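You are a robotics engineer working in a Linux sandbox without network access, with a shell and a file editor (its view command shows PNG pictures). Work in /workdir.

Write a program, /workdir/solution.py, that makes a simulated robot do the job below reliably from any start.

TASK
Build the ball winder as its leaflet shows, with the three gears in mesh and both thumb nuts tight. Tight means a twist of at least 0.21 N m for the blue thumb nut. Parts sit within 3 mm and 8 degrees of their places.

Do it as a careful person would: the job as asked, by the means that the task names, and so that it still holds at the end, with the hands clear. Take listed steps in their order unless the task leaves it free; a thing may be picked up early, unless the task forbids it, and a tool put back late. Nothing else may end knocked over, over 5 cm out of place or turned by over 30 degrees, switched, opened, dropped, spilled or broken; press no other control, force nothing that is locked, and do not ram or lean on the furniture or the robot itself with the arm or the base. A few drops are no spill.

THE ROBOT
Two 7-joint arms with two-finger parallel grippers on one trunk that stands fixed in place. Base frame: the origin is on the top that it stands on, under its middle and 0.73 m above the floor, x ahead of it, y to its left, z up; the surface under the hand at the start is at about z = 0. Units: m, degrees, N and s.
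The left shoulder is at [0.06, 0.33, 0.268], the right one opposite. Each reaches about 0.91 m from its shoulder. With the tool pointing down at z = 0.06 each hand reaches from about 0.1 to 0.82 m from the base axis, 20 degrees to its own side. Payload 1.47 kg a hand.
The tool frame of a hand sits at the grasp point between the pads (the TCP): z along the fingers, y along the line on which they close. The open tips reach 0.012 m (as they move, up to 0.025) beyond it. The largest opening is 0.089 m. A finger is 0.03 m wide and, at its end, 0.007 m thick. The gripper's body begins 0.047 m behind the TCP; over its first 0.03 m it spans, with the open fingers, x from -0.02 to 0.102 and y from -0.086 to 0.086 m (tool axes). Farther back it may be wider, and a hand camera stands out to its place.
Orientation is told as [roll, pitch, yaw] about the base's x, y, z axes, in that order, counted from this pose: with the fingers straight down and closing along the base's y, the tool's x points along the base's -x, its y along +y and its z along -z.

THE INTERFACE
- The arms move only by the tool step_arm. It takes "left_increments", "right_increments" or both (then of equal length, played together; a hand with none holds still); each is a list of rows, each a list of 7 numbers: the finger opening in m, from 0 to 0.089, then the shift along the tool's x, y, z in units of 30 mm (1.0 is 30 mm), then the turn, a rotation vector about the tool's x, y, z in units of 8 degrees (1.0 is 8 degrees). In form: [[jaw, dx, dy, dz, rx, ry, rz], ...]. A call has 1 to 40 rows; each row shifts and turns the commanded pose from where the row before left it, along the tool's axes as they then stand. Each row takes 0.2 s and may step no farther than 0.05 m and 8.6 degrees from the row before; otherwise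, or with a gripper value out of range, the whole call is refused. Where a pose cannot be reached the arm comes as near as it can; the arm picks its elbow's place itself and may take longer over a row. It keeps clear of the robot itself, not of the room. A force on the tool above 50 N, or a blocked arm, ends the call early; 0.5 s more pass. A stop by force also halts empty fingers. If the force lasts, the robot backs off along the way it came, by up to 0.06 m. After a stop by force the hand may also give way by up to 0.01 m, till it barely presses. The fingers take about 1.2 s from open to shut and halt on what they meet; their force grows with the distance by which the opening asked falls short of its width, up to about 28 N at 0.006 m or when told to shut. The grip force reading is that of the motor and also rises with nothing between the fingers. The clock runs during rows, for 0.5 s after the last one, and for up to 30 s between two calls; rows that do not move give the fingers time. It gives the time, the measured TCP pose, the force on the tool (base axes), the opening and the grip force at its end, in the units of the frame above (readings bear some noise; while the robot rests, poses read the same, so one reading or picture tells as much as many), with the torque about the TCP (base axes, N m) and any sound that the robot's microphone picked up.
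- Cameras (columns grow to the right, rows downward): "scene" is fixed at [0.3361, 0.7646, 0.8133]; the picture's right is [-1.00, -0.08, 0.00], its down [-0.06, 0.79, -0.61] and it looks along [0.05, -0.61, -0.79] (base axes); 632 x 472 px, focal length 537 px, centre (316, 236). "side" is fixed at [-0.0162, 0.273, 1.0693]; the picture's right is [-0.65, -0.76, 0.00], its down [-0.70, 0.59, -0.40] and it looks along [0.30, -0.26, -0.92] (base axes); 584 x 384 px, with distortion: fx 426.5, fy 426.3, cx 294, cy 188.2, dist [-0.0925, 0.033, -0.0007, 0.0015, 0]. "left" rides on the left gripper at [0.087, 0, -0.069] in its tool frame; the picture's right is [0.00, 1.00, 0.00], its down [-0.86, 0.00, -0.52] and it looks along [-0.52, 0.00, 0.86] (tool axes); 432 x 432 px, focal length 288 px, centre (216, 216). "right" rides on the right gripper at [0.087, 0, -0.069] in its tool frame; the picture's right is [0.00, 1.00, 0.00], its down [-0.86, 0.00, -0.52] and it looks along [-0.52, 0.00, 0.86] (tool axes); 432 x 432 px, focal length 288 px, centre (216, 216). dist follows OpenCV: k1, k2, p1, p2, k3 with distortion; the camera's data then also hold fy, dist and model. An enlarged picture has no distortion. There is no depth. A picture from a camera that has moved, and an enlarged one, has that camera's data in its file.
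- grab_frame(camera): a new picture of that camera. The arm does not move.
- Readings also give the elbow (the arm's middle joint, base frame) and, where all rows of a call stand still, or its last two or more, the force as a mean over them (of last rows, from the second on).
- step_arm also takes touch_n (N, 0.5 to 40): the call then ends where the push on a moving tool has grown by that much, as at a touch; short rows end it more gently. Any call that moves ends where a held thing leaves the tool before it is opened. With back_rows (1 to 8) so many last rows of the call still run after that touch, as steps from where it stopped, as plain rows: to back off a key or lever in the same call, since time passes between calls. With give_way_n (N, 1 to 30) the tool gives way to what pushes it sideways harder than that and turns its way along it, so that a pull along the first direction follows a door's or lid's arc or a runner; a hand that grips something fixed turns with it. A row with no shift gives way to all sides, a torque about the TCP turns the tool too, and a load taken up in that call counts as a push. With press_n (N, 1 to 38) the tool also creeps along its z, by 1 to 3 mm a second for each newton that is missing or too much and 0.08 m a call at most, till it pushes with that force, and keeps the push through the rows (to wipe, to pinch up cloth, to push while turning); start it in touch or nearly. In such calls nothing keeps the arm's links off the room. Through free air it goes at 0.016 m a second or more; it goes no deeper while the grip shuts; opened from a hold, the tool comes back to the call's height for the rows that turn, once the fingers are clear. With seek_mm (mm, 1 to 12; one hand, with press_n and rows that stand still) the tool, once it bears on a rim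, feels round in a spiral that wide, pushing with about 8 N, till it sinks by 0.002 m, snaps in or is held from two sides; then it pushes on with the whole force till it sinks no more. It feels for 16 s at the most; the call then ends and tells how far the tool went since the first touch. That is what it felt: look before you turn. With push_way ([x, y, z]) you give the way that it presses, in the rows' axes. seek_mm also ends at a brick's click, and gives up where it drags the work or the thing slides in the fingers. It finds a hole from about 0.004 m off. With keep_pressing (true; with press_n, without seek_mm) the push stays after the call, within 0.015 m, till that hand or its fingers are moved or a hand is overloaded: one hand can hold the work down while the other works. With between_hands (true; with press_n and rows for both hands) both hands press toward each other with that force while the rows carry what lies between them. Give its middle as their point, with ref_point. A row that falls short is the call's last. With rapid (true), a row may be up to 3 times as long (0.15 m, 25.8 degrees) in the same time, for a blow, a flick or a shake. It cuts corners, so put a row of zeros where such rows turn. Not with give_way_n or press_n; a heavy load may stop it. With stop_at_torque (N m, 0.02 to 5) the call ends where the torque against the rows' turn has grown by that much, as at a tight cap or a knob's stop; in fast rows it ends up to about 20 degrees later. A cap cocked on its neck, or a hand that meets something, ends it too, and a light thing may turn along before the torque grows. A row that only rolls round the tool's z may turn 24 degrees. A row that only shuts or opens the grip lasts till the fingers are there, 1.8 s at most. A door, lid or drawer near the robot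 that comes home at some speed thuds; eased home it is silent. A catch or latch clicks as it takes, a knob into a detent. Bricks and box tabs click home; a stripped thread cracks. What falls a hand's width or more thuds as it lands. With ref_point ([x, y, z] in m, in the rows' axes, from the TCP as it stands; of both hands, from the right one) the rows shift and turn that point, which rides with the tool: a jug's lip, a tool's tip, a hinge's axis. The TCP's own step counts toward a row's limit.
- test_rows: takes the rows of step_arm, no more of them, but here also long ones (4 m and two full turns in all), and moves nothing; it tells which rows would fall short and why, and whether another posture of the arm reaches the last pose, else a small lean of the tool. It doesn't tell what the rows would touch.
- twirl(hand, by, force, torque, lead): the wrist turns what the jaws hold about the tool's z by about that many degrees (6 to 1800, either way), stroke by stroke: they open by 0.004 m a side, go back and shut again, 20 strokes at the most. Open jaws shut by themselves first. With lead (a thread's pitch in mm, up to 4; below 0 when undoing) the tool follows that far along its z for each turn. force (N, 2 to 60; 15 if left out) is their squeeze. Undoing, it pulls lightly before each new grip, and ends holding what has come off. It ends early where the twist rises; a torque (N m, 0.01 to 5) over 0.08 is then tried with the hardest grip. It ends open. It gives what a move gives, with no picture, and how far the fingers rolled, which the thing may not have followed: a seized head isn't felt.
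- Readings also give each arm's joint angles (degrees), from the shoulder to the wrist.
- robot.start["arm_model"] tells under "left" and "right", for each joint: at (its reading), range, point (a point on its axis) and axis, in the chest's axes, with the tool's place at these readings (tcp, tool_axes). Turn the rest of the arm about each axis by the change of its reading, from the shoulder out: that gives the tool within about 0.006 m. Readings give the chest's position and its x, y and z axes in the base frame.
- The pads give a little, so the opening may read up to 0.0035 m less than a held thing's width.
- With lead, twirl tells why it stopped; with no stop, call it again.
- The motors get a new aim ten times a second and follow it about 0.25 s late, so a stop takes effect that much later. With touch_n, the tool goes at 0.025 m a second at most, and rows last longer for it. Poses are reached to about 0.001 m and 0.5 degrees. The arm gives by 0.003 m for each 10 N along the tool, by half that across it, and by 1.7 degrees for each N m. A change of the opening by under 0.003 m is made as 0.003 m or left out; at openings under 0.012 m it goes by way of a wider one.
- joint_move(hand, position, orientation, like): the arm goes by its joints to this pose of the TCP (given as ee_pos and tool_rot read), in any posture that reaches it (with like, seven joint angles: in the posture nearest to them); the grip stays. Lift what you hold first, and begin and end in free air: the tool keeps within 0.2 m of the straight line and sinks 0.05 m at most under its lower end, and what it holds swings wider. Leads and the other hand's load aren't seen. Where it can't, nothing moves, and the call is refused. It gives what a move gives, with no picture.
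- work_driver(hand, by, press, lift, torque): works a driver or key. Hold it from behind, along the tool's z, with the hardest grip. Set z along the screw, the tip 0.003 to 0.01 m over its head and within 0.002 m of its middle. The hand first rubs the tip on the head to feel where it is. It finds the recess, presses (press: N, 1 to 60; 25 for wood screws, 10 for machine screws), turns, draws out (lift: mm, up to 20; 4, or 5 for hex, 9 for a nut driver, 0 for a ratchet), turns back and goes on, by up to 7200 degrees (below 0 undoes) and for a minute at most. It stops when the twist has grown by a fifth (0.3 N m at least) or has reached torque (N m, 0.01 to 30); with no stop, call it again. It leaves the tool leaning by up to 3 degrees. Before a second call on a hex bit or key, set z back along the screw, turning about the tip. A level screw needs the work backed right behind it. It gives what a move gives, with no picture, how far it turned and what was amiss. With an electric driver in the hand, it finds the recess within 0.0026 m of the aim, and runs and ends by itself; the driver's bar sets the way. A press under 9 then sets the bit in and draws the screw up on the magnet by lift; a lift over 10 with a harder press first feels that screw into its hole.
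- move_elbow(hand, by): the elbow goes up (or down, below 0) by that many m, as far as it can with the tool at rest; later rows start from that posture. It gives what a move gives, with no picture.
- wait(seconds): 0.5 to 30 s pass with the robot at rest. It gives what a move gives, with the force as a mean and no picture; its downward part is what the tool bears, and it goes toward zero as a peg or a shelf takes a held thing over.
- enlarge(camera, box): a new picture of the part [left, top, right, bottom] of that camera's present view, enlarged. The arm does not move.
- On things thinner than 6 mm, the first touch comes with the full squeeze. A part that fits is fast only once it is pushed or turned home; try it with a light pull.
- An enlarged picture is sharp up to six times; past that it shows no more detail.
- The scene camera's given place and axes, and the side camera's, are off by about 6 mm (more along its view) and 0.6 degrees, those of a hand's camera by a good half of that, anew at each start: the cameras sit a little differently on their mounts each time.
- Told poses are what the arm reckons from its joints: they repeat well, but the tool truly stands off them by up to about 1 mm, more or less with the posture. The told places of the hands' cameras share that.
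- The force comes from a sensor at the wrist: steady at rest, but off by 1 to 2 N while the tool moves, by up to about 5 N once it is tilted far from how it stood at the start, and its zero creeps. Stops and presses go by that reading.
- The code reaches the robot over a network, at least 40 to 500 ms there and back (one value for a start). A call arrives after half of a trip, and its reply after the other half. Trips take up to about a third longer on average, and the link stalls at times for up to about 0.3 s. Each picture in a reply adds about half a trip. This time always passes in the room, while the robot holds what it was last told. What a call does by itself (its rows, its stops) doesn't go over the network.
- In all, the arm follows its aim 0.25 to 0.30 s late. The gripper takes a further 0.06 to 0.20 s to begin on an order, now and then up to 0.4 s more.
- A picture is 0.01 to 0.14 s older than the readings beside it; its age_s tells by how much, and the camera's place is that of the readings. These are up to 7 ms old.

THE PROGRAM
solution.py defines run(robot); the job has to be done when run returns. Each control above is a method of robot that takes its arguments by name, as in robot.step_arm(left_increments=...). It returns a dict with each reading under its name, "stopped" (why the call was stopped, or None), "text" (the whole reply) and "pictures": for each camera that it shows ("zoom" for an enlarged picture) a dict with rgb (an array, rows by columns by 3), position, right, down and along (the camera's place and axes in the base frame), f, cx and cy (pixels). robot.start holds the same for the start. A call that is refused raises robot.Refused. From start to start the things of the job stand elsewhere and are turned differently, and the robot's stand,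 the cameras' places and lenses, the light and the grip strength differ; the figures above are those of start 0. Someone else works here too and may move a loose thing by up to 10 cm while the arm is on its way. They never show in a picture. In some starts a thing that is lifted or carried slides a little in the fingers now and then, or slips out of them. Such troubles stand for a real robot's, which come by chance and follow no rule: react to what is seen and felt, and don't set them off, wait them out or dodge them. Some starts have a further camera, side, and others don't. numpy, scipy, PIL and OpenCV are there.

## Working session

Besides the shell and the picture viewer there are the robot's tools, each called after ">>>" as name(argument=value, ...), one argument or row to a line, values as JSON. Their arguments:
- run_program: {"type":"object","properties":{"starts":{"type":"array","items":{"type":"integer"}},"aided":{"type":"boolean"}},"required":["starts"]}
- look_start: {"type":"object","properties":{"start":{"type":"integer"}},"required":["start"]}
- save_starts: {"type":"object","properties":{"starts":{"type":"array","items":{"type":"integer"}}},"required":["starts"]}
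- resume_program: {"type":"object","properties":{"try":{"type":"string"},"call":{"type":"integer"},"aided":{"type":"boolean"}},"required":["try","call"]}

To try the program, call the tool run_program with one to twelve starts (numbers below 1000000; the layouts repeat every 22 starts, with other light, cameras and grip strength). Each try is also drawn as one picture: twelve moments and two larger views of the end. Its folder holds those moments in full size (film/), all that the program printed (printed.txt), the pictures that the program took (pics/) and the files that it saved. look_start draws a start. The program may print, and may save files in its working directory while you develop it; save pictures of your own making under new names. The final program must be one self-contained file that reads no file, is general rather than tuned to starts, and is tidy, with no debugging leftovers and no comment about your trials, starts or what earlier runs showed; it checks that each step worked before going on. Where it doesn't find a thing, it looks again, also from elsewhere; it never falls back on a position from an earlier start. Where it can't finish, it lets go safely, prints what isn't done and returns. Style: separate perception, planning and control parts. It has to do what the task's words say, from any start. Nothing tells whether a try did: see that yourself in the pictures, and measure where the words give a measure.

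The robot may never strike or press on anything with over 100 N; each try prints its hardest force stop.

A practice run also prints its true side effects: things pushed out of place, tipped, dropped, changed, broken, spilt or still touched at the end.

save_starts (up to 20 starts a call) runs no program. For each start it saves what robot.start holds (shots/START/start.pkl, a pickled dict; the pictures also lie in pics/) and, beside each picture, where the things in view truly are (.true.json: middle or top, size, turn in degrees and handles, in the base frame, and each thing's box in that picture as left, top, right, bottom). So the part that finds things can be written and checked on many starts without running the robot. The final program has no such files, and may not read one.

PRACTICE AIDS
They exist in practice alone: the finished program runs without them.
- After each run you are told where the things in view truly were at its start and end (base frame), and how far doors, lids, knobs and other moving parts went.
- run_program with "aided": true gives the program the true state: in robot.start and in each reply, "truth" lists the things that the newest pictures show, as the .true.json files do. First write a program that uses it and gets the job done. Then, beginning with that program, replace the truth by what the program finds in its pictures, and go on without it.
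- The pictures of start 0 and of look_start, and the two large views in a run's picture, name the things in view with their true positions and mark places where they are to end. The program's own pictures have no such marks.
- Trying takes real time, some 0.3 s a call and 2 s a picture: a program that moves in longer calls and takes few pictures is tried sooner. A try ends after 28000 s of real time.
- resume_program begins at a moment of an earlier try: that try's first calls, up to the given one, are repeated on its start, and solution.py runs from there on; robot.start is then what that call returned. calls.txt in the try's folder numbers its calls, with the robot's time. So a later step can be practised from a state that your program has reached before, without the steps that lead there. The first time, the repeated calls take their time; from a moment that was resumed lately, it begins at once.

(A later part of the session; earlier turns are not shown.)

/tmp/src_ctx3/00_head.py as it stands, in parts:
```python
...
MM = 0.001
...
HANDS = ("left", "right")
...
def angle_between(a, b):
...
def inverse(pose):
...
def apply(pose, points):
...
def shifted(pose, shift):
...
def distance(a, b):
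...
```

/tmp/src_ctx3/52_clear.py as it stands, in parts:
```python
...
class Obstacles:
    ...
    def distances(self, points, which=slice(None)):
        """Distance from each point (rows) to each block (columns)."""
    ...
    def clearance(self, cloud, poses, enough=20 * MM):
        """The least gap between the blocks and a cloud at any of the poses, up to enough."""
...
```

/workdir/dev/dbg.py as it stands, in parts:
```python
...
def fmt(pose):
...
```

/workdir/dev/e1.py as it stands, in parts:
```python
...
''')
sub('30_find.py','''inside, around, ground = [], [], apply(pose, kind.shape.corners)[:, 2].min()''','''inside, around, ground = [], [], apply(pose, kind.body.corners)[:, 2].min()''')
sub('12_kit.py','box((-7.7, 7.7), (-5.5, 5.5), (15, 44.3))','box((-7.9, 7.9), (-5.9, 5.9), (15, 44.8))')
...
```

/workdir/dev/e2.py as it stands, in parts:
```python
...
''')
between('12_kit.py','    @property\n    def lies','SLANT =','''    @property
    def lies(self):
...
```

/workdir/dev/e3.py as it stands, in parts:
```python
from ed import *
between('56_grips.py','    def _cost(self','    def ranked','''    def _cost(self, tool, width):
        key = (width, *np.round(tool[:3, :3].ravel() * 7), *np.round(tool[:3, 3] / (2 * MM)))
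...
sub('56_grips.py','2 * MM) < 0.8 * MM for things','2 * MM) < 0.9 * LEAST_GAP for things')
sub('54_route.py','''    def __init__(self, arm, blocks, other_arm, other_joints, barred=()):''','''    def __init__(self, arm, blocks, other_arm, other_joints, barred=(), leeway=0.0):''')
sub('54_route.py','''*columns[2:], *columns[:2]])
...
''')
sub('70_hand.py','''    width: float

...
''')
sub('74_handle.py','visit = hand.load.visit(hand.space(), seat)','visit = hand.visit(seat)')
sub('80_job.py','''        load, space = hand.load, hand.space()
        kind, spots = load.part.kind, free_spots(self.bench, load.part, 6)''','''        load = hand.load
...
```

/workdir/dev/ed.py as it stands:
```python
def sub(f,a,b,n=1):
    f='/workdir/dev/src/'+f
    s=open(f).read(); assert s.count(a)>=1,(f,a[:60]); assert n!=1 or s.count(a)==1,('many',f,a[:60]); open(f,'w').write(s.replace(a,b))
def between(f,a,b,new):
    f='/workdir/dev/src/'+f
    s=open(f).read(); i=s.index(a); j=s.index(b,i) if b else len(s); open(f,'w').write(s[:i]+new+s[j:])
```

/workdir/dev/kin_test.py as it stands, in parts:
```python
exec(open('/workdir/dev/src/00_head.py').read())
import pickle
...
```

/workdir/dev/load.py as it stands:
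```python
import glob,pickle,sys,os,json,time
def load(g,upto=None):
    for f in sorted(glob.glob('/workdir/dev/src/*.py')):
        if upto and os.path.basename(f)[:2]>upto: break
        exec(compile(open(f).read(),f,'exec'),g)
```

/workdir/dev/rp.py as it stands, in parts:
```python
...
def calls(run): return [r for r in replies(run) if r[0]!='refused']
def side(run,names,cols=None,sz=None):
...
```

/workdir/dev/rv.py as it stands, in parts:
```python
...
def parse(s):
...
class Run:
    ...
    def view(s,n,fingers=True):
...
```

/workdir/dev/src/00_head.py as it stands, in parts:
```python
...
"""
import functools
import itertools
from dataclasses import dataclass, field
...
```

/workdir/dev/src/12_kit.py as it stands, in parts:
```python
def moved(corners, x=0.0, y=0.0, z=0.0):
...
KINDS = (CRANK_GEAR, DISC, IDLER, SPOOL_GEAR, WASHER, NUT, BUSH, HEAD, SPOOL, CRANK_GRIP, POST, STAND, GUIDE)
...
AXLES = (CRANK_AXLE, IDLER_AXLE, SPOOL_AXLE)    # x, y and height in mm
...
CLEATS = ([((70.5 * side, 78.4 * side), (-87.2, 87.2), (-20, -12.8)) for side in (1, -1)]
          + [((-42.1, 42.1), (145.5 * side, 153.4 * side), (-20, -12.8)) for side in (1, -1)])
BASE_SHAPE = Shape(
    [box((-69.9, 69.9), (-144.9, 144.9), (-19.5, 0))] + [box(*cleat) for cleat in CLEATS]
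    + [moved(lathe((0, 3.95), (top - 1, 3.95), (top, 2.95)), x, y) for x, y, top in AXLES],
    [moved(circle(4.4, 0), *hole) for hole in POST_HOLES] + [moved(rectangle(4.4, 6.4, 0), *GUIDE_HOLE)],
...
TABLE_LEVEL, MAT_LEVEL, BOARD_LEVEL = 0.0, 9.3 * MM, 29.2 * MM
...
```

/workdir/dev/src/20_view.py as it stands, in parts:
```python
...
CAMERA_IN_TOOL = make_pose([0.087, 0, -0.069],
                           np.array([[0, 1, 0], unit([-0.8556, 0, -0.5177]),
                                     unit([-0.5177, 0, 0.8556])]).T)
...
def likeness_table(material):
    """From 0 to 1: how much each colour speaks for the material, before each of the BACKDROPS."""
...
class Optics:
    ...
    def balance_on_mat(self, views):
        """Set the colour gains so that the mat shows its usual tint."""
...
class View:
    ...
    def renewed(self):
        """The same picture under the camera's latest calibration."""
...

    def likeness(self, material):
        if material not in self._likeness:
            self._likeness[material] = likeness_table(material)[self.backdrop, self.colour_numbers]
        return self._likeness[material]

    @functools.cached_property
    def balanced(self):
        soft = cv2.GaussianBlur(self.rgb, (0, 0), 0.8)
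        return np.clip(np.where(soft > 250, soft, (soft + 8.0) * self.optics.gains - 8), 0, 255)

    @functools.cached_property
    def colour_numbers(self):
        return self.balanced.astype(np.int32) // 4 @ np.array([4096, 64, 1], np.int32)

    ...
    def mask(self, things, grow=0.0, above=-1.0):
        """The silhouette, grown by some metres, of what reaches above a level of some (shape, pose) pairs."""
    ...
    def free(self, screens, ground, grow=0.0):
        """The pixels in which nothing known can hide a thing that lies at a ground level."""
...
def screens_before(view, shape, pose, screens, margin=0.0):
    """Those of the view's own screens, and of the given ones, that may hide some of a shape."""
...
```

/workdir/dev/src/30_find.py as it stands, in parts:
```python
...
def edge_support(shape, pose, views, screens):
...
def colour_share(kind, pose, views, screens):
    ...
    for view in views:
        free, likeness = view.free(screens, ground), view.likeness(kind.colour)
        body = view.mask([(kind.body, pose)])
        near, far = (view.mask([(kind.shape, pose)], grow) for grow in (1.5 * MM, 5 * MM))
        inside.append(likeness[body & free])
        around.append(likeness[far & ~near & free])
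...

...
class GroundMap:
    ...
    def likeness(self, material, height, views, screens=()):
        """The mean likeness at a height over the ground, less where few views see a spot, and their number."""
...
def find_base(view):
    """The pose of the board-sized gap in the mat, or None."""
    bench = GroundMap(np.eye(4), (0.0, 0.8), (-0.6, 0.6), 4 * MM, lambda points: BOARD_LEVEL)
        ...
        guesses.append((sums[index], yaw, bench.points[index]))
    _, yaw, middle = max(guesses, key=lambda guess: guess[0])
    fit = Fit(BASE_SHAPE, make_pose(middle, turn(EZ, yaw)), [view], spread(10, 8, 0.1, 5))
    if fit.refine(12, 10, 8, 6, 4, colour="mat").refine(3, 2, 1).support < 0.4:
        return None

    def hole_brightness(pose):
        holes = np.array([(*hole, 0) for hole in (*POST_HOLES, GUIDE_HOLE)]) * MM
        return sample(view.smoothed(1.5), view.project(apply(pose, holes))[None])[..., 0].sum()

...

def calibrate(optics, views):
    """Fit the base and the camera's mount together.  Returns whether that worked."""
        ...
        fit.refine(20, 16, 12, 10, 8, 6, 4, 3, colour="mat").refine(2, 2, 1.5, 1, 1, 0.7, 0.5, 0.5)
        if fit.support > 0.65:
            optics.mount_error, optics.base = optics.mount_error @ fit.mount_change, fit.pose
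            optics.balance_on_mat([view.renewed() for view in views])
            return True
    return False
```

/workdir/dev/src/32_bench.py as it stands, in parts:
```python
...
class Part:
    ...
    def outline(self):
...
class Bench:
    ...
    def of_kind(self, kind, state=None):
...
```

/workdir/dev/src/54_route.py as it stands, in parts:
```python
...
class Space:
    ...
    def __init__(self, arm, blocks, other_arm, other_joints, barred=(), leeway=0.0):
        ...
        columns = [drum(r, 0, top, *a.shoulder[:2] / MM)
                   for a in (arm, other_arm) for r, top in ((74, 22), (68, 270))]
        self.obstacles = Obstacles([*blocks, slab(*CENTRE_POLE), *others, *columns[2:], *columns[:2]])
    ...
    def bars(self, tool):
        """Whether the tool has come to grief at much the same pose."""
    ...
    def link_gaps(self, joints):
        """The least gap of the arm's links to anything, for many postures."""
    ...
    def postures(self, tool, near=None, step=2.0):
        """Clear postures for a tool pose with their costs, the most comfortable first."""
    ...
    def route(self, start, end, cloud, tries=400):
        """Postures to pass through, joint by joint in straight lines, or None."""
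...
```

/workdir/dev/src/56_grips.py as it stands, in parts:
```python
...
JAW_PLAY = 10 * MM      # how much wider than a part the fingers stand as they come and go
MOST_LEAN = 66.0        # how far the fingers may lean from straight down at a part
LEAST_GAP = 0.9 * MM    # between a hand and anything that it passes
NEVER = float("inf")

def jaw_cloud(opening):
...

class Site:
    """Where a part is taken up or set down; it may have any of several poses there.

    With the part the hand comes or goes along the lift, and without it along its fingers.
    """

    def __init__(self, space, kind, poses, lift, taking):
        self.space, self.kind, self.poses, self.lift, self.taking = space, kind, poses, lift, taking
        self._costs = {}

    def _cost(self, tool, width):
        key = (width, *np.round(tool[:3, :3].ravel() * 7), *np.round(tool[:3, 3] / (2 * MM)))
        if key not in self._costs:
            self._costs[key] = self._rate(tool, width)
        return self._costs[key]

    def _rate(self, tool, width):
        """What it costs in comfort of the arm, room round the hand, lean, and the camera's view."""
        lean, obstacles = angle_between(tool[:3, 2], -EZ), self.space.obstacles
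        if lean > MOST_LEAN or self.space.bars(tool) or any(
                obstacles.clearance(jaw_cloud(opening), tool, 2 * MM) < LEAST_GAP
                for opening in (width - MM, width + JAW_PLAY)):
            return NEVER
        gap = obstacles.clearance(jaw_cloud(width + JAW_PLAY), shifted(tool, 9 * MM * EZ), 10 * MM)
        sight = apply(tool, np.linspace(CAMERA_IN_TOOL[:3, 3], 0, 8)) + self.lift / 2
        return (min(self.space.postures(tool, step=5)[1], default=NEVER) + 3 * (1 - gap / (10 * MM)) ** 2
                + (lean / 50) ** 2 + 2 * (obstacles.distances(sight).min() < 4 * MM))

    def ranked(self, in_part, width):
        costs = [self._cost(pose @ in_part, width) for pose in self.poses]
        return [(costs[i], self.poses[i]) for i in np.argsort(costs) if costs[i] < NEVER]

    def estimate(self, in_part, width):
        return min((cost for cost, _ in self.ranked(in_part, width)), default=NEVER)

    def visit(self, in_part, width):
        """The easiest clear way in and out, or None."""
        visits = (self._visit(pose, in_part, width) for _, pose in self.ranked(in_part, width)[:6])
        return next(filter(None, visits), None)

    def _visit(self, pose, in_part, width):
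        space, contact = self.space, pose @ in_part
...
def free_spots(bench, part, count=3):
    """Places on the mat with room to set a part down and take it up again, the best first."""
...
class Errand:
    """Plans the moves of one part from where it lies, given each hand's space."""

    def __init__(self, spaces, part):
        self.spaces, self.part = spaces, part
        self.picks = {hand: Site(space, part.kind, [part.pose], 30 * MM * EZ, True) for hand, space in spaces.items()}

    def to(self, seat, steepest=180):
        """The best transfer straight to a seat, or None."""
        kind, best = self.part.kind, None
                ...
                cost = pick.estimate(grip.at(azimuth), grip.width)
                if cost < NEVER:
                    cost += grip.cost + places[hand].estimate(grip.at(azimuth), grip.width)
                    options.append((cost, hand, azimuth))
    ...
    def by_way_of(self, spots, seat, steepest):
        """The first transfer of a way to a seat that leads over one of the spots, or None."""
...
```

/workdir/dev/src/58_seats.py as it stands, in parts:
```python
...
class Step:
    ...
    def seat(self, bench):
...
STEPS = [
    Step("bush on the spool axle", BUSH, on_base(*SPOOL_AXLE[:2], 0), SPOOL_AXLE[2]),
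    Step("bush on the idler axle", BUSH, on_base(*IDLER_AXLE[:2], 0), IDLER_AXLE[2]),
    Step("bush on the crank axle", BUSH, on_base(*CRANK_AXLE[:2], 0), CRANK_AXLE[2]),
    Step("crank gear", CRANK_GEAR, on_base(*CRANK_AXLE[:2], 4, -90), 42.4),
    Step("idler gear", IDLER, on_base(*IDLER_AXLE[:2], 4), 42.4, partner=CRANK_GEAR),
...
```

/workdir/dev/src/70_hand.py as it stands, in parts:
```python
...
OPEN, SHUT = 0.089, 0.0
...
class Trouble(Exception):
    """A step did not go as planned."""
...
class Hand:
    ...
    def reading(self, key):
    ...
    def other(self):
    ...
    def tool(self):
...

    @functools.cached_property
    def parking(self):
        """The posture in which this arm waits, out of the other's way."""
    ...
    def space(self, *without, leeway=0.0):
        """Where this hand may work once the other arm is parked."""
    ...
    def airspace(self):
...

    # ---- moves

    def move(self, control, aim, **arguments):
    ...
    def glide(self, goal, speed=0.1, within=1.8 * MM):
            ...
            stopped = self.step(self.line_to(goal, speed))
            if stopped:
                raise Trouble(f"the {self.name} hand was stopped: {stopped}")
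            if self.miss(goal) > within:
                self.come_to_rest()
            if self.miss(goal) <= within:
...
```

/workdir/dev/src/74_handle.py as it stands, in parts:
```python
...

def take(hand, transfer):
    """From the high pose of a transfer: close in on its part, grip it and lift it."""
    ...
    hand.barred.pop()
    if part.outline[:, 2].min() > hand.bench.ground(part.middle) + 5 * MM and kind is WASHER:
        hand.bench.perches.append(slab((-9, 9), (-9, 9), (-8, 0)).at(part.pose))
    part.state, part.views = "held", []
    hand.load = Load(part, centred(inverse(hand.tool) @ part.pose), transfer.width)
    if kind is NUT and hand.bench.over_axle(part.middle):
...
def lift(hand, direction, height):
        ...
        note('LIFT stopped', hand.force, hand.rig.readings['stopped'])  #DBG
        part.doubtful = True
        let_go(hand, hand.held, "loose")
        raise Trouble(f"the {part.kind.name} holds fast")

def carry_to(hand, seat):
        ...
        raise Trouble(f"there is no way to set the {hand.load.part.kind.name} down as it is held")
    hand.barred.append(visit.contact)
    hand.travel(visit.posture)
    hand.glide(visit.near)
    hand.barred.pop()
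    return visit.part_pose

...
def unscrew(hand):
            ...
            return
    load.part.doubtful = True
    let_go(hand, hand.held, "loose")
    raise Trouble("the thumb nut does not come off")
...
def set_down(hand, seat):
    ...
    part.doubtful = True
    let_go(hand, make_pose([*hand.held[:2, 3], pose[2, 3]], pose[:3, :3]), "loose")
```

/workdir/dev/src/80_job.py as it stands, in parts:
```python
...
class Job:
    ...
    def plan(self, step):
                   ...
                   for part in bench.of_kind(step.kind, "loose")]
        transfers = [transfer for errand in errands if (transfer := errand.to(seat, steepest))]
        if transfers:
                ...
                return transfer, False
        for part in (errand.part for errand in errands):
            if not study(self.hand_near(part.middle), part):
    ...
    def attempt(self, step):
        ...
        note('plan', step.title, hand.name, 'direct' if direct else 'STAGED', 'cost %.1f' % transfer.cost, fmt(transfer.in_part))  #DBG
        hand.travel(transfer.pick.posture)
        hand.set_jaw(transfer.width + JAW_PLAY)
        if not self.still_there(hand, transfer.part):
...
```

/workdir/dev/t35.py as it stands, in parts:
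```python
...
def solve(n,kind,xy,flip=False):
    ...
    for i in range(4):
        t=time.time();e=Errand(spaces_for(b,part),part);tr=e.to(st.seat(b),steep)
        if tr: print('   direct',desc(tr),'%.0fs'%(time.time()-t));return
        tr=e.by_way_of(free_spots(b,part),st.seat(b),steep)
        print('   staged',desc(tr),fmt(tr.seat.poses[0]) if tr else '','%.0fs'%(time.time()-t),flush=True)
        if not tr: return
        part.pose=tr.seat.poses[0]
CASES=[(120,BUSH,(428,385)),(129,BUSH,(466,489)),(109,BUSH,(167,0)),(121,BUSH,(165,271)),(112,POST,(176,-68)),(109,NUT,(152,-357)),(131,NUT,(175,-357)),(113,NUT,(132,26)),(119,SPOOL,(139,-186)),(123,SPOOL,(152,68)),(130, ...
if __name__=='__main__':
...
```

```bash
cd /workdir/dev; grep -n "balanced\|colour_numbers\|_likeness" src/*.py; cat > e4.py <<'EOF'
from ed import *
between('20_view.py','    def likeness(self, material):','    @functools.cached_property\n    def backdrop','''    def likeness(self, material):
        if material not in self._likeness:
            self._likeness = {material: likeness_table(material).ravel()[self.colour_numbers]}
        return self._likeness[material]

    @functools.cached_property
    def colour_numbers(self):
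        """Each pixel's place in a likeness table."""
        soft = cv2.GaussianBlur(self.rgb, (0, 0), 0.8)
        balanced = np.clip(np.where(soft > 250, soft, (soft + 8.0) * self.optics.gains - 8), 0, 255)
        return np.dstack([self.backdrop, balanced // 4]).astype(np.int32) @ 64 ** np.arange(3, -1, -1, np.int32)

''')
between('30_find.py','    _, yaw, middle = max(guesses','def calibrate','''    _, yaw, middle = max(guesses, key=lambda guess: guess[0])
    fit = Fit(BASE_SHAPE, make_pose(middle, turn(EZ, yaw)), [view], spread(10, 8, 0.1, 5))
    if fit.refine(12, 10, 8, 6, 4, colour="mat").refine(3, 2, 1).support < 0.4:
        return None
    return make_pose([*fit.pose[:2, 3], BOARD_LEVEL], turn(EZ, heading(fit.pose[:3, 0])))


''')
sub('30_find.py','''    """The pose of the board-sized gap in the mat, or None."""''','''    """The pose of the board-sized gap in the mat, or None.  The cleats hold the base with its holes to the front."""''')
sub('30_find.py','''        if fit.support > 0.65:
            optics.mount_error, optics.base = optics.mount_error @ fit.mount_change, fit.pose
            optics.balance_on_mat([view.renewed() for view in views])
            return True
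''','''        if fit.support > 0.65:
            optics.mount_error, optics.base = optics.mount_error @ fit.mount_change, fit.pose
            views = [view.renewed() for view in views]
            optics.balance_on_mat(views)
            note('axles', edge_support(AXLES_SHAPE, optics.base, views, []), edge_support(AXLES_SHAPE, spun(optics.base, 180), views, []))  #DBG
            return edge_support(AXLES_SHAPE, optics.base, views, []) > 0.3
''')
sub('12_kit.py','''BASE_SHAPE = Shape(
    [box((-69.9, 69.9), (-144.9, 144.9), (-19.5, 0))] + [box(*cleat) for cleat in CLEATS]
    + [moved(lathe((0, 3.95), (top - 1, 3.95), (top, 2.95)), x, y) for x, y, top in AXLES],''','''AXLES_SHAPE = Shape([moved(lathe((0, 3.95), (top - 1, 3.95), (top, 2.95)), x, y) for x, y, top in AXLES])
BASE_SHAPE = Shape(
    [box((-69.9, 69.9), (-144.9, 144.9), (-19.5, 0))] + [box(*cleat) for cleat in CLEATS] + AXLES_SHAPE.solids,''')
sub('70_hand.py','''            if stopped:
                raise Trouble(f"the {self.name} arm was stopped: {stopped}")
''','''            if stopped:
                self.hop(start + (share - 1 / count) * (goal - start))
                raise Trouble(f"the {self.name} arm was stopped: {stopped}")
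''')
EOF
python3 e4.py; python3 build.py; OMP_NUM_THREADS=1 timeout 500 python3 replay.py 026_start1 /workdir/solution.py 200 2>&1 | head -3; grep axles $(ls -td /tmp/tmp*/ | head -1)notes.txt
cd ..; grep -v "stock\|POSTURE" runs/026_start6/notes.txt | grep -A40 "===== inner" | cut -c1-220 | head -32
```

```text
src/20_view.py:72:        self._smoothed, self._likeness = {}, {}
src/20_view.py:119:        if material not in self._likeness:
src/20_view.py:120:            self._likeness[material] = likeness_table(material)[self.backdrop, self.colour_numbers]
src/20_view.py:121:        return self._likeness[material]
src/20_view.py:124:    def balanced(self):
src/20_view.py:129:    def colour_numbers(self):
src/20_view.py:130:        return self.balanced.astype(np.int32) // 4 @ np.array([4096, 64, 1], np.int32)
calls 201 wall 73.47680759429932 cpu 75.158242631 rss MB 284.1796875 /tmp/tmpt5db1t0j
         7843321 function calls (7842699 primitive calls) in 73.471 seconds

#32 axles 0.6127522912272816 0.013390043877639791
#82 axles 0.5962789332759109 0.014491727242268236
#667 ===== inner tension post
#667 plan inner tension post right direct cost 5.6 (14.18 3.80 63.83) tilt 120.00@-165 yaw 15.0
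#674 remeasure tension post 1 score 0.00 0.00 support 0.55 0.55 (228.93 -296.34 9.36) tilt 0.05@125 yaw 0.0 -> (226.73 -296.35 9.55) tilt 0.00@111 yaw 0.0 UNSURE
#674 TROUBLE the tension post does not lie as it did
#675 plan inner tension post right direct cost 5.6 (14.18 3.80 63.83) tilt 120.00@-165 yaw 15.0
#688 study tension post 3 score 0.67 support 0.56 (228.93 -296.34 9.36) tilt 0.05@125 yaw 0.0 -> (227.94 -296.13 9.08) tilt 0.17@80 yaw -0.0
#688 plan inner tension post right direct cost 5.6 (14.18 3.80 63.83) tilt 120.00@-165 yaw 15.0
#696 remeasure tension post 4 score 0.66 0.00 support 0.56 0.55 (227.94 -296.13 9.08) tilt 0.17@80 yaw -0.0 -> (226.95 -296.28 9.32) tilt 0.00@91 yaw -0.0 UNSURE
#696 TROUBLE the tension post does not lie as it did
#697 plan inner tension post right direct cost 5.6 (14.18 3.80 63.83) tilt 120.00@-165 yaw 15.0
#711 study tension post 3 score 0.67 support 0.56 (227.94 -296.13 9.08) tilt 0.17@80 yaw -0.0 -> (227.92 -296.22 9.35) tilt 0.17@68 yaw -0.0
#711 plan inner tension post right direct cost 5.6 (14.18 3.80 63.83) tilt 120.00@-165 yaw 15.0
#719 remeasure tension post 4 score 0.66 0.00 support 0.56 0.54 (227.92 -296.22 9.35) tilt 0.17@68 yaw -0.0 -> (227.03 -296.29 9.43) tilt 0.00@89 yaw -0.0 UNSURE
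#719 TROUBLE the tension post does not lie as it did
#720 plan inner tension post right direct cost 5.6 (14.18 3.80 63.83) tilt 120.00@-165 yaw 15.0
#734 study tension post 3 score 0.68 support 0.57 (227.92 -296.22 9.35) tilt 0.17@68 yaw -0.0 -> (227.95 -296.16 9.17) tilt 0.21@72 yaw -0.0
#734 plan inner tension post right direct cost 5.6 (14.68 -0.00 63.83) tilt 120.00@180 yaw -0.0
#741 remeasure tension post 4 score 0.67 0.00 support 0.57 0.59 (227.95 -296.16 9.17) tilt 0.21@72 yaw -0.0 -> (226.99 -296.03 9.31) tilt 0.00@80 yaw -0.0 UNSURE
#741 TROUBLE the tension post does not lie as it did
#742 plan inner tension post right direct cost 5.6 (14.68 -0.00 63.83) tilt 120.00@180 yaw -0.0
#755 study tension post 3 score 0.69 support 0.57 (227.95 -296.16 9.17) tilt 0.21@72 yaw -0.0 -> (227.95 -296.19 9.23) tilt 0.16@89 yaw -0.0
#755 plan inner tension post right direct cost 5.6 (14.18 3.80 63.83) tilt 120.00@-165 yaw 15.0
#763 remeasure tension post 4 score 0.68 0.00 support 0.57 0.55 (227.95 -296.19 9.23) tilt 0.16@89 yaw -0.0 -> (227.03 -296.25 9.35) tilt 0.00@97 yaw 0.0 UNSURE
#763 TROUBLE the tension post does not lie as it did
#764 plan inner tension post right direct cost 5.6 (14.18 3.80 63.83) tilt 120.00@-165 yaw 15.0
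#777 study tension post 3 score 0.68 support 0.58 (227.95 -296.19 9.23) tilt 0.16@89 yaw -0.0 -> (227.89 -296.08 9.22) tilt 0.15@83 yaw -0.0
#777 plan inner tension post right direct cost 5.6 (14.18 3.80 63.83) tilt 120.00@-165 yaw 15.0
#785 remeasure tension post 4 score 0.68 0.00 support 0.57 0.55 (227.89 -296.08 9.22) tilt 0.15@83 yaw -0.0 -> (226.94 -296.19 9.38) tilt 0.00@96 yaw -0.0 UNSURE
#785 TROUBLE the tension post does not lie as it did
#786 plan inner tension post right direct cost 5.6 (14.18 3.80 63.83) tilt 120.00@-165 yaw 15.0
#799 study tension post 3 score 0.68 support 0.56 (227.89 -296.08 9.22) tilt 0.15@83 yaw -0.0 -> (227.95 -296.27 9.21) tilt 0.16@85 yaw -0.0
```

```bash
cd /workdir/dev; python3 -c "
from rp import *
side('026_start6',['o0674','o0688','o0696'],5,360)"; cd ..; grep -v "stock\|POSTURE" runs/026_start9/notes.txt | grep -A40 "===== winding" | cut -c1-220 | head -32; grep "#66[7-9]\|#67[0-4]" runs/026_start6/trace.txt | cut -c1-150
```

```text
#703 ===== winding spool
#703 plan winding spool right direct cost 10.4 (-8.07 -2.16 30.90) tilt 150.00@15 yaw -165.0
#703 TROUBLE no way for the right arm
#703 plan winding spool right direct cost 10.4 (-8.07 -2.16 30.90) tilt 150.00@15 yaw -165.0
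#703 TROUBLE no way for the right arm
#703 plan winding spool right direct cost 10.4 (-8.07 -2.16 30.90) tilt 150.00@15 yaw -165.0
#703 TROUBLE no way for the right arm
#703 plan winding spool right direct cost 10.4 (-8.07 -2.16 30.90) tilt 150.00@15 yaw -165.0
#703 TROUBLE no way for the right arm
#703 plan winding spool right direct cost 10.4 (-8.07 -2.16 30.90) tilt 150.00@15 yaw -165.0
#703 TROUBLE no way for the right arm
#703 plan winding spool right direct cost 10.4 (-8.07 -2.16 30.90) tilt 150.00@15 yaw -165.0
#703 TROUBLE no way for the right arm
#703 plan winding spool right direct cost 10.4 (-8.07 -2.16 30.90) tilt 150.00@15 yaw -165.0
#703 TROUBLE no way for the right arm
#703 plan winding spool right direct cost 10.4 (-8.07 -2.16 30.90) tilt 150.00@15 yaw -165.0
#703 TROUBLE no way for the right arm
#703 plan winding spool right direct cost 10.4 (-8.07 -2.16 30.90) tilt 150.00@15 yaw -165.0
#703 TROUBLE no way for the right arm
#703 plan winding spool right direct cost 10.4 (-8.07 -2.16 30.90) tilt 150.00@15 yaw -165.0
#703 TROUBLE no way for the right arm
#703 plan winding spool right direct cost 10.4 (-8.07 -2.16 30.90) tilt 150.00@15 yaw -165.0
#703 TROUBLE no way for the right arm
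#703 plan winding spool right direct cost 10.4 (-8.07 -2.16 30.90) tilt 150.00@15 yaw -165.0
#703 TROUBLE no way for the right arm
#668 1679.9 joint_move right 0 {} [261.10 -287.70 212.60] [0.1, -59.9, -165.2] F [-0.3, -0.2, -0.1] M [0.01, -0.03, -0.02] jaw 0.0419 0.0 None 
#669 1681.6 step_arm right 1 {} [261.00 -287.60 212.50] [0.1, -59.9, -165.2] F [-0.2, -0.2, 0.1] M [0.02, -0.04, -0.02] jaw 0.0261 0.0 None 
#670 1683.3 wait right 0 {'seconds': 0.6} [261.00 -287.60 212.50] [0.1, -59.9, -165.2] F [-0.3, -0.3, 0.2] M [0.03, -0.05, -0.03] jaw 0.0261 0.0 None 
#672 1686.7 step_arm right 7 {} [261.20 -288.00 84.00] [0.2, -60.1, -165.2] F [-0.1, -0.3, 0.1] M [0.02, -0.03, -0.03] jaw 0.0261 0.2 None 
#673 1688.4 wait right 0 {'seconds': 0.6} [261.20 -288.00 84.30] [0.1, -59.9, -165.2] F [0.0, -0.4, 0.1] M [0.03, -0.02, -0.05] jaw 0.0261 0.1 None 
```

View /workdir/v/a.png

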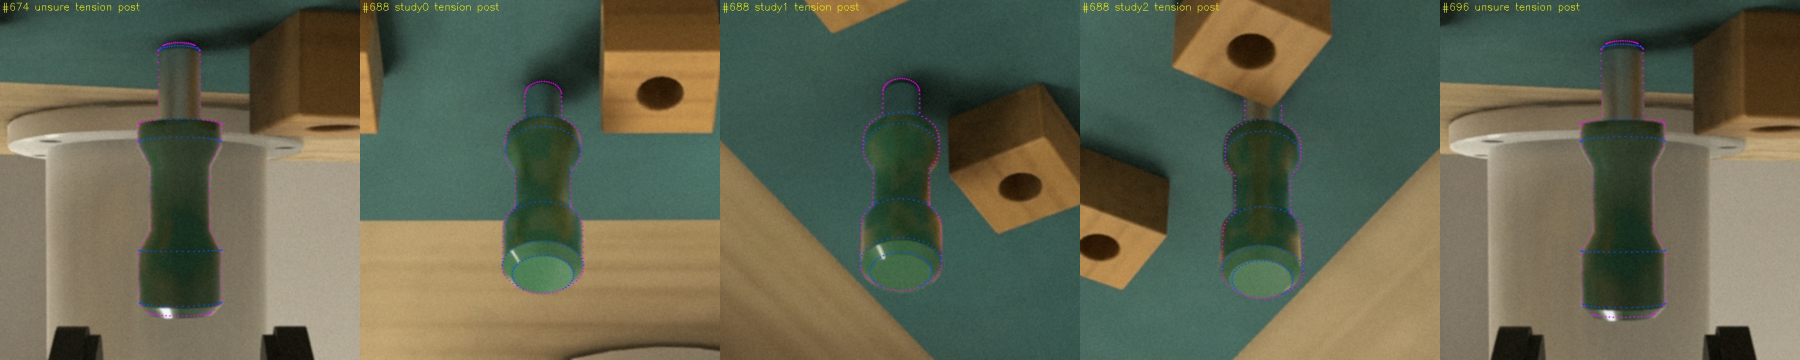

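```bash
cd /workdir/dev; cat > e5.py <<'EOF'
from ed import *
sub('30_find.py','''        free, likeness = view.free(screens, ground), view.likeness(kind.colour)
        body = view.mask([(kind.body, pose)])
''','''        free, likeness = view.free(screens, ground), view.likeness(kind.colour)
        covered = view.mask(screens_before(view, kind.shape, pose, screens), 1.5 * MM, ground + 5 * MM)
        body = view.mask([(kind.body, pose)])
''')
sub('30_find.py','likeness[body & free]','likeness[body & ~covered]')
EOF
python3 e5.py; cat > sim.py <<'EOF'
# a Job with the state of a recorded run at some step, for offline planning
from load import *; load(globals()); exec(open('/workdir/dev/dbg.py').read())
import rp,re,rv
np.set_printoptions(precision=2,suppress=True,linewidth=170)
KN={k.name:k for k in KINDS}
def trace(*a): pass
def note(*a): print('   ',*a)
def job_at(run,title=None,call=None):
    R=rv.Run(run)
    class Rob: start=R.calls[0][2]
    job=Job(Rob());b=job.bench;b.base=R.optics['right'].base
    for h in HANDS: job.hands[h].optics=R.optics[h]
    steps={s.title:s for s in STEPS};cur=None;last=None
    for l in R.notes:
        n=int(l.split()[0][1:])
        if call and n>call: break
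        m=re.match(r'#\d+ stock (.*?) ([\d.]+) (\(.*)',l)
        if m and float(m[2])>0.3: b.parts.append(Part(KN[m[1]],rv.parse(m[3])))
        m=re.match(r'#\d+ (?:remeasure|study) ([a-z ]*?) \d .*-> (\(.*)',l)
        if m and 'UNSURE' not in l:
            p=rv.parse(m[2]);c=b.of_kind(KN[m[1]],'loose')
            if c: last=min(c,key=lambda q:distance(q.pose[:3,3],p[:3,3]));last.pose=p
        m=re.match(r'#\d+ ===== (.*)',l)
        if m:
            if cur: last.pose=cur.seat(b).poses[0];last.state='fitted'
            cur=steps[m[1]]
            if m[1]==title: break
    job.rig.readings=R.reading(n)
    for h in job.hands.values(): h.aim=h.tool
    return job,cur
EOF
cat > t37.py <<'EOF'
from sim import *
job,st=job_at('026_start9','winding spool')
tr,direct=job.plan(st);hand=job.hands[tr.hand]
print(tr.cost,fmt(tr.part.pose),fmt(tr.pick.contact),fmt(tr.pick.near),fmt(tr.pick.high),tr.pick.posture,hand.joints,hand.other.joints,hand.other.parking)
sp=hand.airspace()
for cl in (hand.cloud,jaw_cloud(tr.width+JAW_PLAY)):
    d=sp.obstacles.distances(apply(tr.pick.high,cl.fine));print(hand.opening,d.min(),d.min(0).argmin(),len(sp.obstacles.blocks),sp.link_gaps(tr.pick.posture[None]))
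print(sp.route(hand.joints,tr.pick.posture,hand.cloud))
EOF
OMP_NUM_THREADS=1 python3 t37.py; grep "plan .* post\|plan yarn" ../runs/02[26]_*/notes.txt | cut -c1-170 | uniq | grep -v start6
```

```text
10.40401700801771 (140.65 -185.58 25.72) tilt 92.12@-177 yaw 1.65 (108.93 -182.56 41.96) tilt 116.77@-5 yaw 28.63 (52.57 -177.27 70.52) tilt 116.77@-5 yaw 28.63 (52.57 -177.27 184.67) tilt 116.77@-5 yaw 28.63 [159.    18.88 -16.29 143.33 154.59 -77.14 -31.  ] [ 61.1   8.1   0.1 110.2 -10.9  78.6 -29.1] [-44.4 -38.7  21.4 121.1   8.7 104.6 153.1] [-44.42 -38.95  21.35 121.28   8.75 104.49 153.  ]
0.032 0.019114628 50 85 [0.04]
0.032 0.018219084 50 85 [0.04]
None
../runs/022_start0/notes.txt:#761 plan inner tension post left direct cost 2.4 (0.00 0.00 66.45) tilt 180.00@0 yaw -105.0
../runs/022_start0/notes.txt:#788 plan inner tension post left direct cost 2.3 (0.00 0.00 66.45) tilt 180.00@0 yaw 180.0
../runs/022_start0/notes.txt:#806 plan inner tension post left direct cost 2.3 (0.00 0.00 66.45) tilt 180.00@0 yaw 180.0
../runs/022_start0/notes.txt:#842 plan outer tension post right direct cost 0.6 (0.00 0.00 62.45) tilt 180.00@0 yaw -45.0
../runs/022_start0/notes.txt:#875 plan yarn guide right direct cost 5.9 (1.10 0.00 45.97) tilt 150.00@180 yaw 180.0
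../runs/022_start17/notes.txt:#732 plan inner tension post right direct cost 4.2 (0.00 0.00 66.45) tilt 180.00@0 yaw -135.0
../runs/022_start17/notes.txt:#770 plan outer tension post right direct cost 4.9 (3.80 2.19 65.74) tilt 165.00@-150 yaw 30.0
../runs/022_start17/notes.txt:#814 plan yarn guide right direct cost 5.7 (-8.39 0.00 49.97) tilt 150.00@-0 yaw -0.0
../runs/026_start1/notes.txt:#731 plan inner tension post left direct cost 3.7 (0.00 0.00 62.45) tilt 180.00@0 yaw -105.0
../runs/026_start1/notes.txt:#770 plan outer tension post left direct cost 0.7 (0.00 0.00 62.45) tilt 180.00@0 yaw 180.0
../runs/026_start1/notes.txt:#811 plan yarn guide right direct cost 6.6 (-0.00 -1.18 54.11) tilt 150.00@90 yaw -90.0
../runs/026_start13/notes.txt:#712 plan inner tension post left direct cost 4.0 (0.00 0.00 66.45) tilt 180.00@0 yaw -165.0
../runs/026_start13/notes.txt:#752 plan outer tension post left direct cost 0.5 (0.00 0.00 62.45) tilt 180.00@0 yaw 180.0
../runs/026_start13/notes.txt:#793 plan yarn guide right direct cost 6.1 (1.12 0.00 46.00) tilt 150.00@180 yaw 180.0
```

```bash
cd /workdir/dev; cat > e6.py <<'EOF'
from ed import *
between('56_grips.py','class Site:','    def _visit(self','''class Site:
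    """Where a part is taken up or set down; it may have any of several poses there.

    With the part the hand comes or goes along the lift, and without it along its fingers.
    """

    def __init__(self, space, kind, poses, lift, taking):
        self.space, self.kind, self.poses, self.lift, self.taking = space, kind, poses, lift, taking
        self._costs = {}

    @staticmethod
    def _key(tool, width):
        return width, *np.round(tool[:3, :3].ravel() * 7), *np.round(tool[:3, 3] / MM)

    def _cost(self, tool, width):
        key = self._key(tool, width)
        if key not in self._costs:
            self._costs[key] = self._rate(tool, width)
        return self._costs[key]

    def _rate(self, tool, width):
        """What it costs in comfort of the arm, room round the hand, lean, and the camera's view."""
        lean, obstacles = angle_between(tool[:3, 2], -EZ), self.space.obstacles
        if lean > MOST_LEAN or self.space.bars(tool) or any(
                obstacles.clearance(jaw_cloud(opening), tool, 2 * MM) < LEAST_GAP
                for opening in (width - MM, width + JAW_PLAY)):
            return NEVER
        gap = obstacles.clearance(jaw_cloud(width + JAW_PLAY), shifted(tool, 9 * MM * EZ), 10 * MM)
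        sight = apply(tool, np.linspace(CAMERA_IN_TOOL[:3, 3], 0, 8)) + self.lift / 2
        return (min(self.space.postures(tool, step=5)[1], default=NEVER) + 3 * (1 - gap / (10 * MM)) ** 2
                + (lean / 50) ** 2 + 2 * (obstacles.distances(sight).min() < 4 * MM))

    def ranked(self, in_part, width):
        costs = [self._cost(pose @ in_part, width) for pose in self.poses]
        return [(costs[i], self.poses[i]) for i in np.argsort(costs) if costs[i] < NEVER]

    def estimate(self, in_part, width):
        return min((cost for cost, _ in self.ranked(in_part, width)), default=NEVER)

    def visit(self, in_part, width):
        """The easiest clear way in and out, or None."""
        for _, pose in self.ranked(in_part, width)[:6]:
            if visit := self._visit(pose, in_part, width):
                return visit
            self._costs[self._key(pose @ in_part, width)] = NEVER
        return None

''')
sub('56_grips.py','''    """Plans the moves of one part from where it lies, given each hand's space."""

    def __init__(self, spaces, part):
        self.spaces, self.part = spaces, part
''','''    """Plans the moves of one part from where it lies, given each hand's space.

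    Ways to take the part up that cost more than the limit are left out.
    """

    def __init__(self, spaces, part):
        self.spaces, self.part, self.limit = spaces, part, NEVER
''')
sub('56_grips.py','''                if cost < NEVER:
                    cost += grip.cost''','''                if cost < self.limit:
                    cost += grip.cost''')
between('80_job.py','        transfers = [transfer for errand','        for part in (errand.part','''        for limit in (EASY, NEVER):
            for errand in errands:
                errand.limit = limit
            transfers = [transfer for errand in errands if (transfer := errand.to(seat, steepest))]
            if transfers:
                return min(transfers, key=lambda transfer: transfer.cost), True
            for errand in errands:
                if transfer := errand.by_way_of(free_spots(bench, errand.part), seat, steepest):
                    return transfer, False
''')
sub('56_grips.py','NEVER = float("inf")','EASY, NEVER = 5.0, float("inf")     # costs of a hand\'s pose')
# barring
sub('00_head.py','import functools\n','import contextlib\nimport functools\n')
sub('70_hand.py','''    # ---- moves
''','''    @contextlib.contextmanager
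    def venture(self, tool):
        """If the way to this pose leads into trouble, later plans shun it."""
        self.barred.append(tool)
        yield
        self.barred.pop()

    # ---- moves
''')
between('74_handle.py','def take(hand','    if part.outline[:, 2].min() >','''def close_on(hand, transfer):
    """From the high pose of a transfer: close in on its part, measure it once more and grip it."""
    part, visit = transfer.part, transfer.pick
    kind, views = part.kind, part.views
    part.views, part.doubtful = [], True
    hand.glide(visit.near)
    if not remeasure(hand, part, views + [hand.close_up(part.outline)]):
        raise Trouble(f"the {kind.name} does not lie as it did")
    contact = part.pose @ transfer.in_part
    near = contact @ inverse(visit.contact) @ visit.near
    hand.glide(near)
    way = (contact - hand.aim)[:3, 3]
    hand.feel(way, paces((np.linalg.norm(way), 4 * MM)), 6)
    arrived = hand.miss(contact) < 2.5 * MM
    if arrived:
        hand.set_jaw(SHUT)
    note('gripped', kind.name, arrived, 'opening %.1f of %.1f' % (hand.opening / MM, transfer.width / MM), fmt(inverse(hand.tool) @ part.pose), 'F', hand.force)  #DBG
    if not (arrived and -4.5 * MM < hand.opening - transfer.width < 2 * MM):
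        hand.set_jaw(transfer.width + JAW_PLAY)
        hand.glide(near)
        raise Trouble(f"the fingers did not close on the {kind.name}")


def take(hand, transfer):
    """From the high pose of a transfer: grip its part and lift it to travelling height."""
    part, kind = transfer.part, transfer.part.kind
    with hand.venture(transfer.pick.contact):
        close_on(hand, transfer)
''')
sub('74_handle.py','''    part.state, part.views = "held", []
''','''    part.state = "held"
''')
sub('74_handle.py','''        part.doubtful = True
        let_go(hand, hand.held, "loose")
        raise Trouble(f"the {part.kind.name} holds fast")''','''        let_go(hand, hand.held, "loose")
        raise Trouble(f"the {part.kind.name} holds fast")''')
sub('74_handle.py','''    load.part.doubtful = True
''','')
sub('74_handle.py','''    part.doubtful = True
    let_go(hand, make_pose(''','''    let_go(hand, make_pose(''')
sub('74_handle.py','''    hand.barred.append(visit.contact)
    hand.travel(visit.posture)
    hand.glide(visit.near)
    hand.barred.pop()
''','''    with hand.venture(visit.contact):
        hand.travel(visit.posture)
        hand.glide(visit.near)
''')
sub('80_job.py','''        hand.travel(transfer.pick.posture)
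''','''        with hand.venture(transfer.pick.contact):
            hand.travel(transfer.pick.posture)
''')
sub('54_route.py','((74, 22), (68, 270))','((69, 18), (60, 270))')
EOF
python3 e6.py; python3 - <<'EOF'
import re
s=open('t35.py').read()
s=s.replace('''        t=time.time();e=Errand(spaces_for(b,part),part);tr=e.to(st.seat(b),steep)
        if tr: print('   direct',desc(tr),'%.0fs'%(time.time()-t));return
        tr=e.by_way_of(free_spots(b,part),st.seat(b),steep)
''','''        t=time.time();e=Errand(spaces_for(b,part),part)
        for e.limit in (EASY,NEVER):
            tr=e.to(st.seat(b),steep)
            if tr: print('   direct',desc(tr),e.limit,'%.0fs'%(time.time()-t));return
            tr=e.by_way_of(free_spots(b,part),st.seat(b),steep)
            if tr: print('   ',e.limit,fmt(tr.pick.contact),np.round(tr.pick.posture));break
''')
open('t35.py','w').write(s)
EOF
export OMP_NUM_THREADS=1; (timeout 550 python3 t35.py 0 2 4 6 8 10 > o1.txt 2>&1 & timeout 550 python3 t35.py 1 3 5 7 9 > o2.txt 2>&1; wait); cat o1.txt o2.txt
```

```text
== 120 brass bush (428.23 385.17 12.71) tilt 99.78@93 yaw -90.33
   direct left cost 4.5 pitch 45 lean 55 5.0 1s
== 109 brass bush (167.43 -0.24 12.24) tilt 100.53@178 yaw 0.12
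    5.0 (143.96 0.36 29.07) tilt 175.52@174 yaw -1.68 [-33.  53. 117. 142. -42.  74. 109.]
   staged left cost 4.1 pitch 105 lean 4 (354.12 -260.64 22.72) tilt 102.00@45 yaw -135.00 4s
   direct right cost 5.0 pitch 45 lean 57 5.0 1s
== 112 tension post (176.60 -68.24 9.27) tilt 90.96@177 yaw -1.50
    5.0 (138.86 -66.26 26.59) tilt 179.04@-2 yaw -3.00 [-31.  31. 125. 118. -26.  81.  99.]
   staged left cost 4.6 pitch 90 lean 1 (339.43 -200.65 17.30) tilt 90.00@0 yaw 0.00 2s
   direct right cost 4.2 pitch 45 lean 45 5.0 0s
== 131 thumb nut (175.64 -356.22 13.54) tilt 86.25@177 yaw 169.38
   staged NONE  96s
== 119 winding spool (139.78 -186.54 26.49) tilt 91.88@-177 yaw 1.33
    5.0 (106.03 -173.47 40.01) tilt 133.68@-106 yaw -8.02 [-30.  42. 121. 123.  -9. 123. 114.]
   staged right cost 6.4 pitch 105 lean 46 (316.57 -190.45 25.35) tilt 90.00@0 yaw 0.00 16s
   direct right cost 2.9 pitch 30 lean 61 5.0 0s
== 130 winding spool (413.81 -363.36 13.91) tilt 87.05@-94 yaw -92.22
   direct right cost 4.2 pitch 75 lean 12 5.0 1s
== 129 brass bush (466.87 489.16 12.42) tilt 100.01@98 yaw -90.74
   direct left cost 4.5 pitch 45 lean 55 5.0 1s
== 121 brass bush (164.84 271.74 12.06) tilt 100.79@167 yaw -18.28
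   staged NONE  23s
== 109 thumb nut (152.24 -356.91 13.72) tilt 88.20@3 yaw 1.27
   staged NONE  70s
== 113 thumb nut (131.92 26.51 7.38) tilt 43.21@179 yaw -179.99
    5.0 (121.13 30.49 39.44) tilt 159.40@-140 yaw 7.45 [ 19.  -3.  53. 125.  13.  75.  57.]
   staged right cost 2.6 pitch 60 lean 21 (347.48 209.34 14.69) tilt 42.00@0 yaw 0.00 3s
   direct left cost 1.8 pitch 0 lean 42 5.0 0s
== 123 winding spool (152.77 68.49 14.82) tilt 89.12@176 yaw 178.15
   direct right cost 5.0 pitch 90 lean 1 5.0 2s
```

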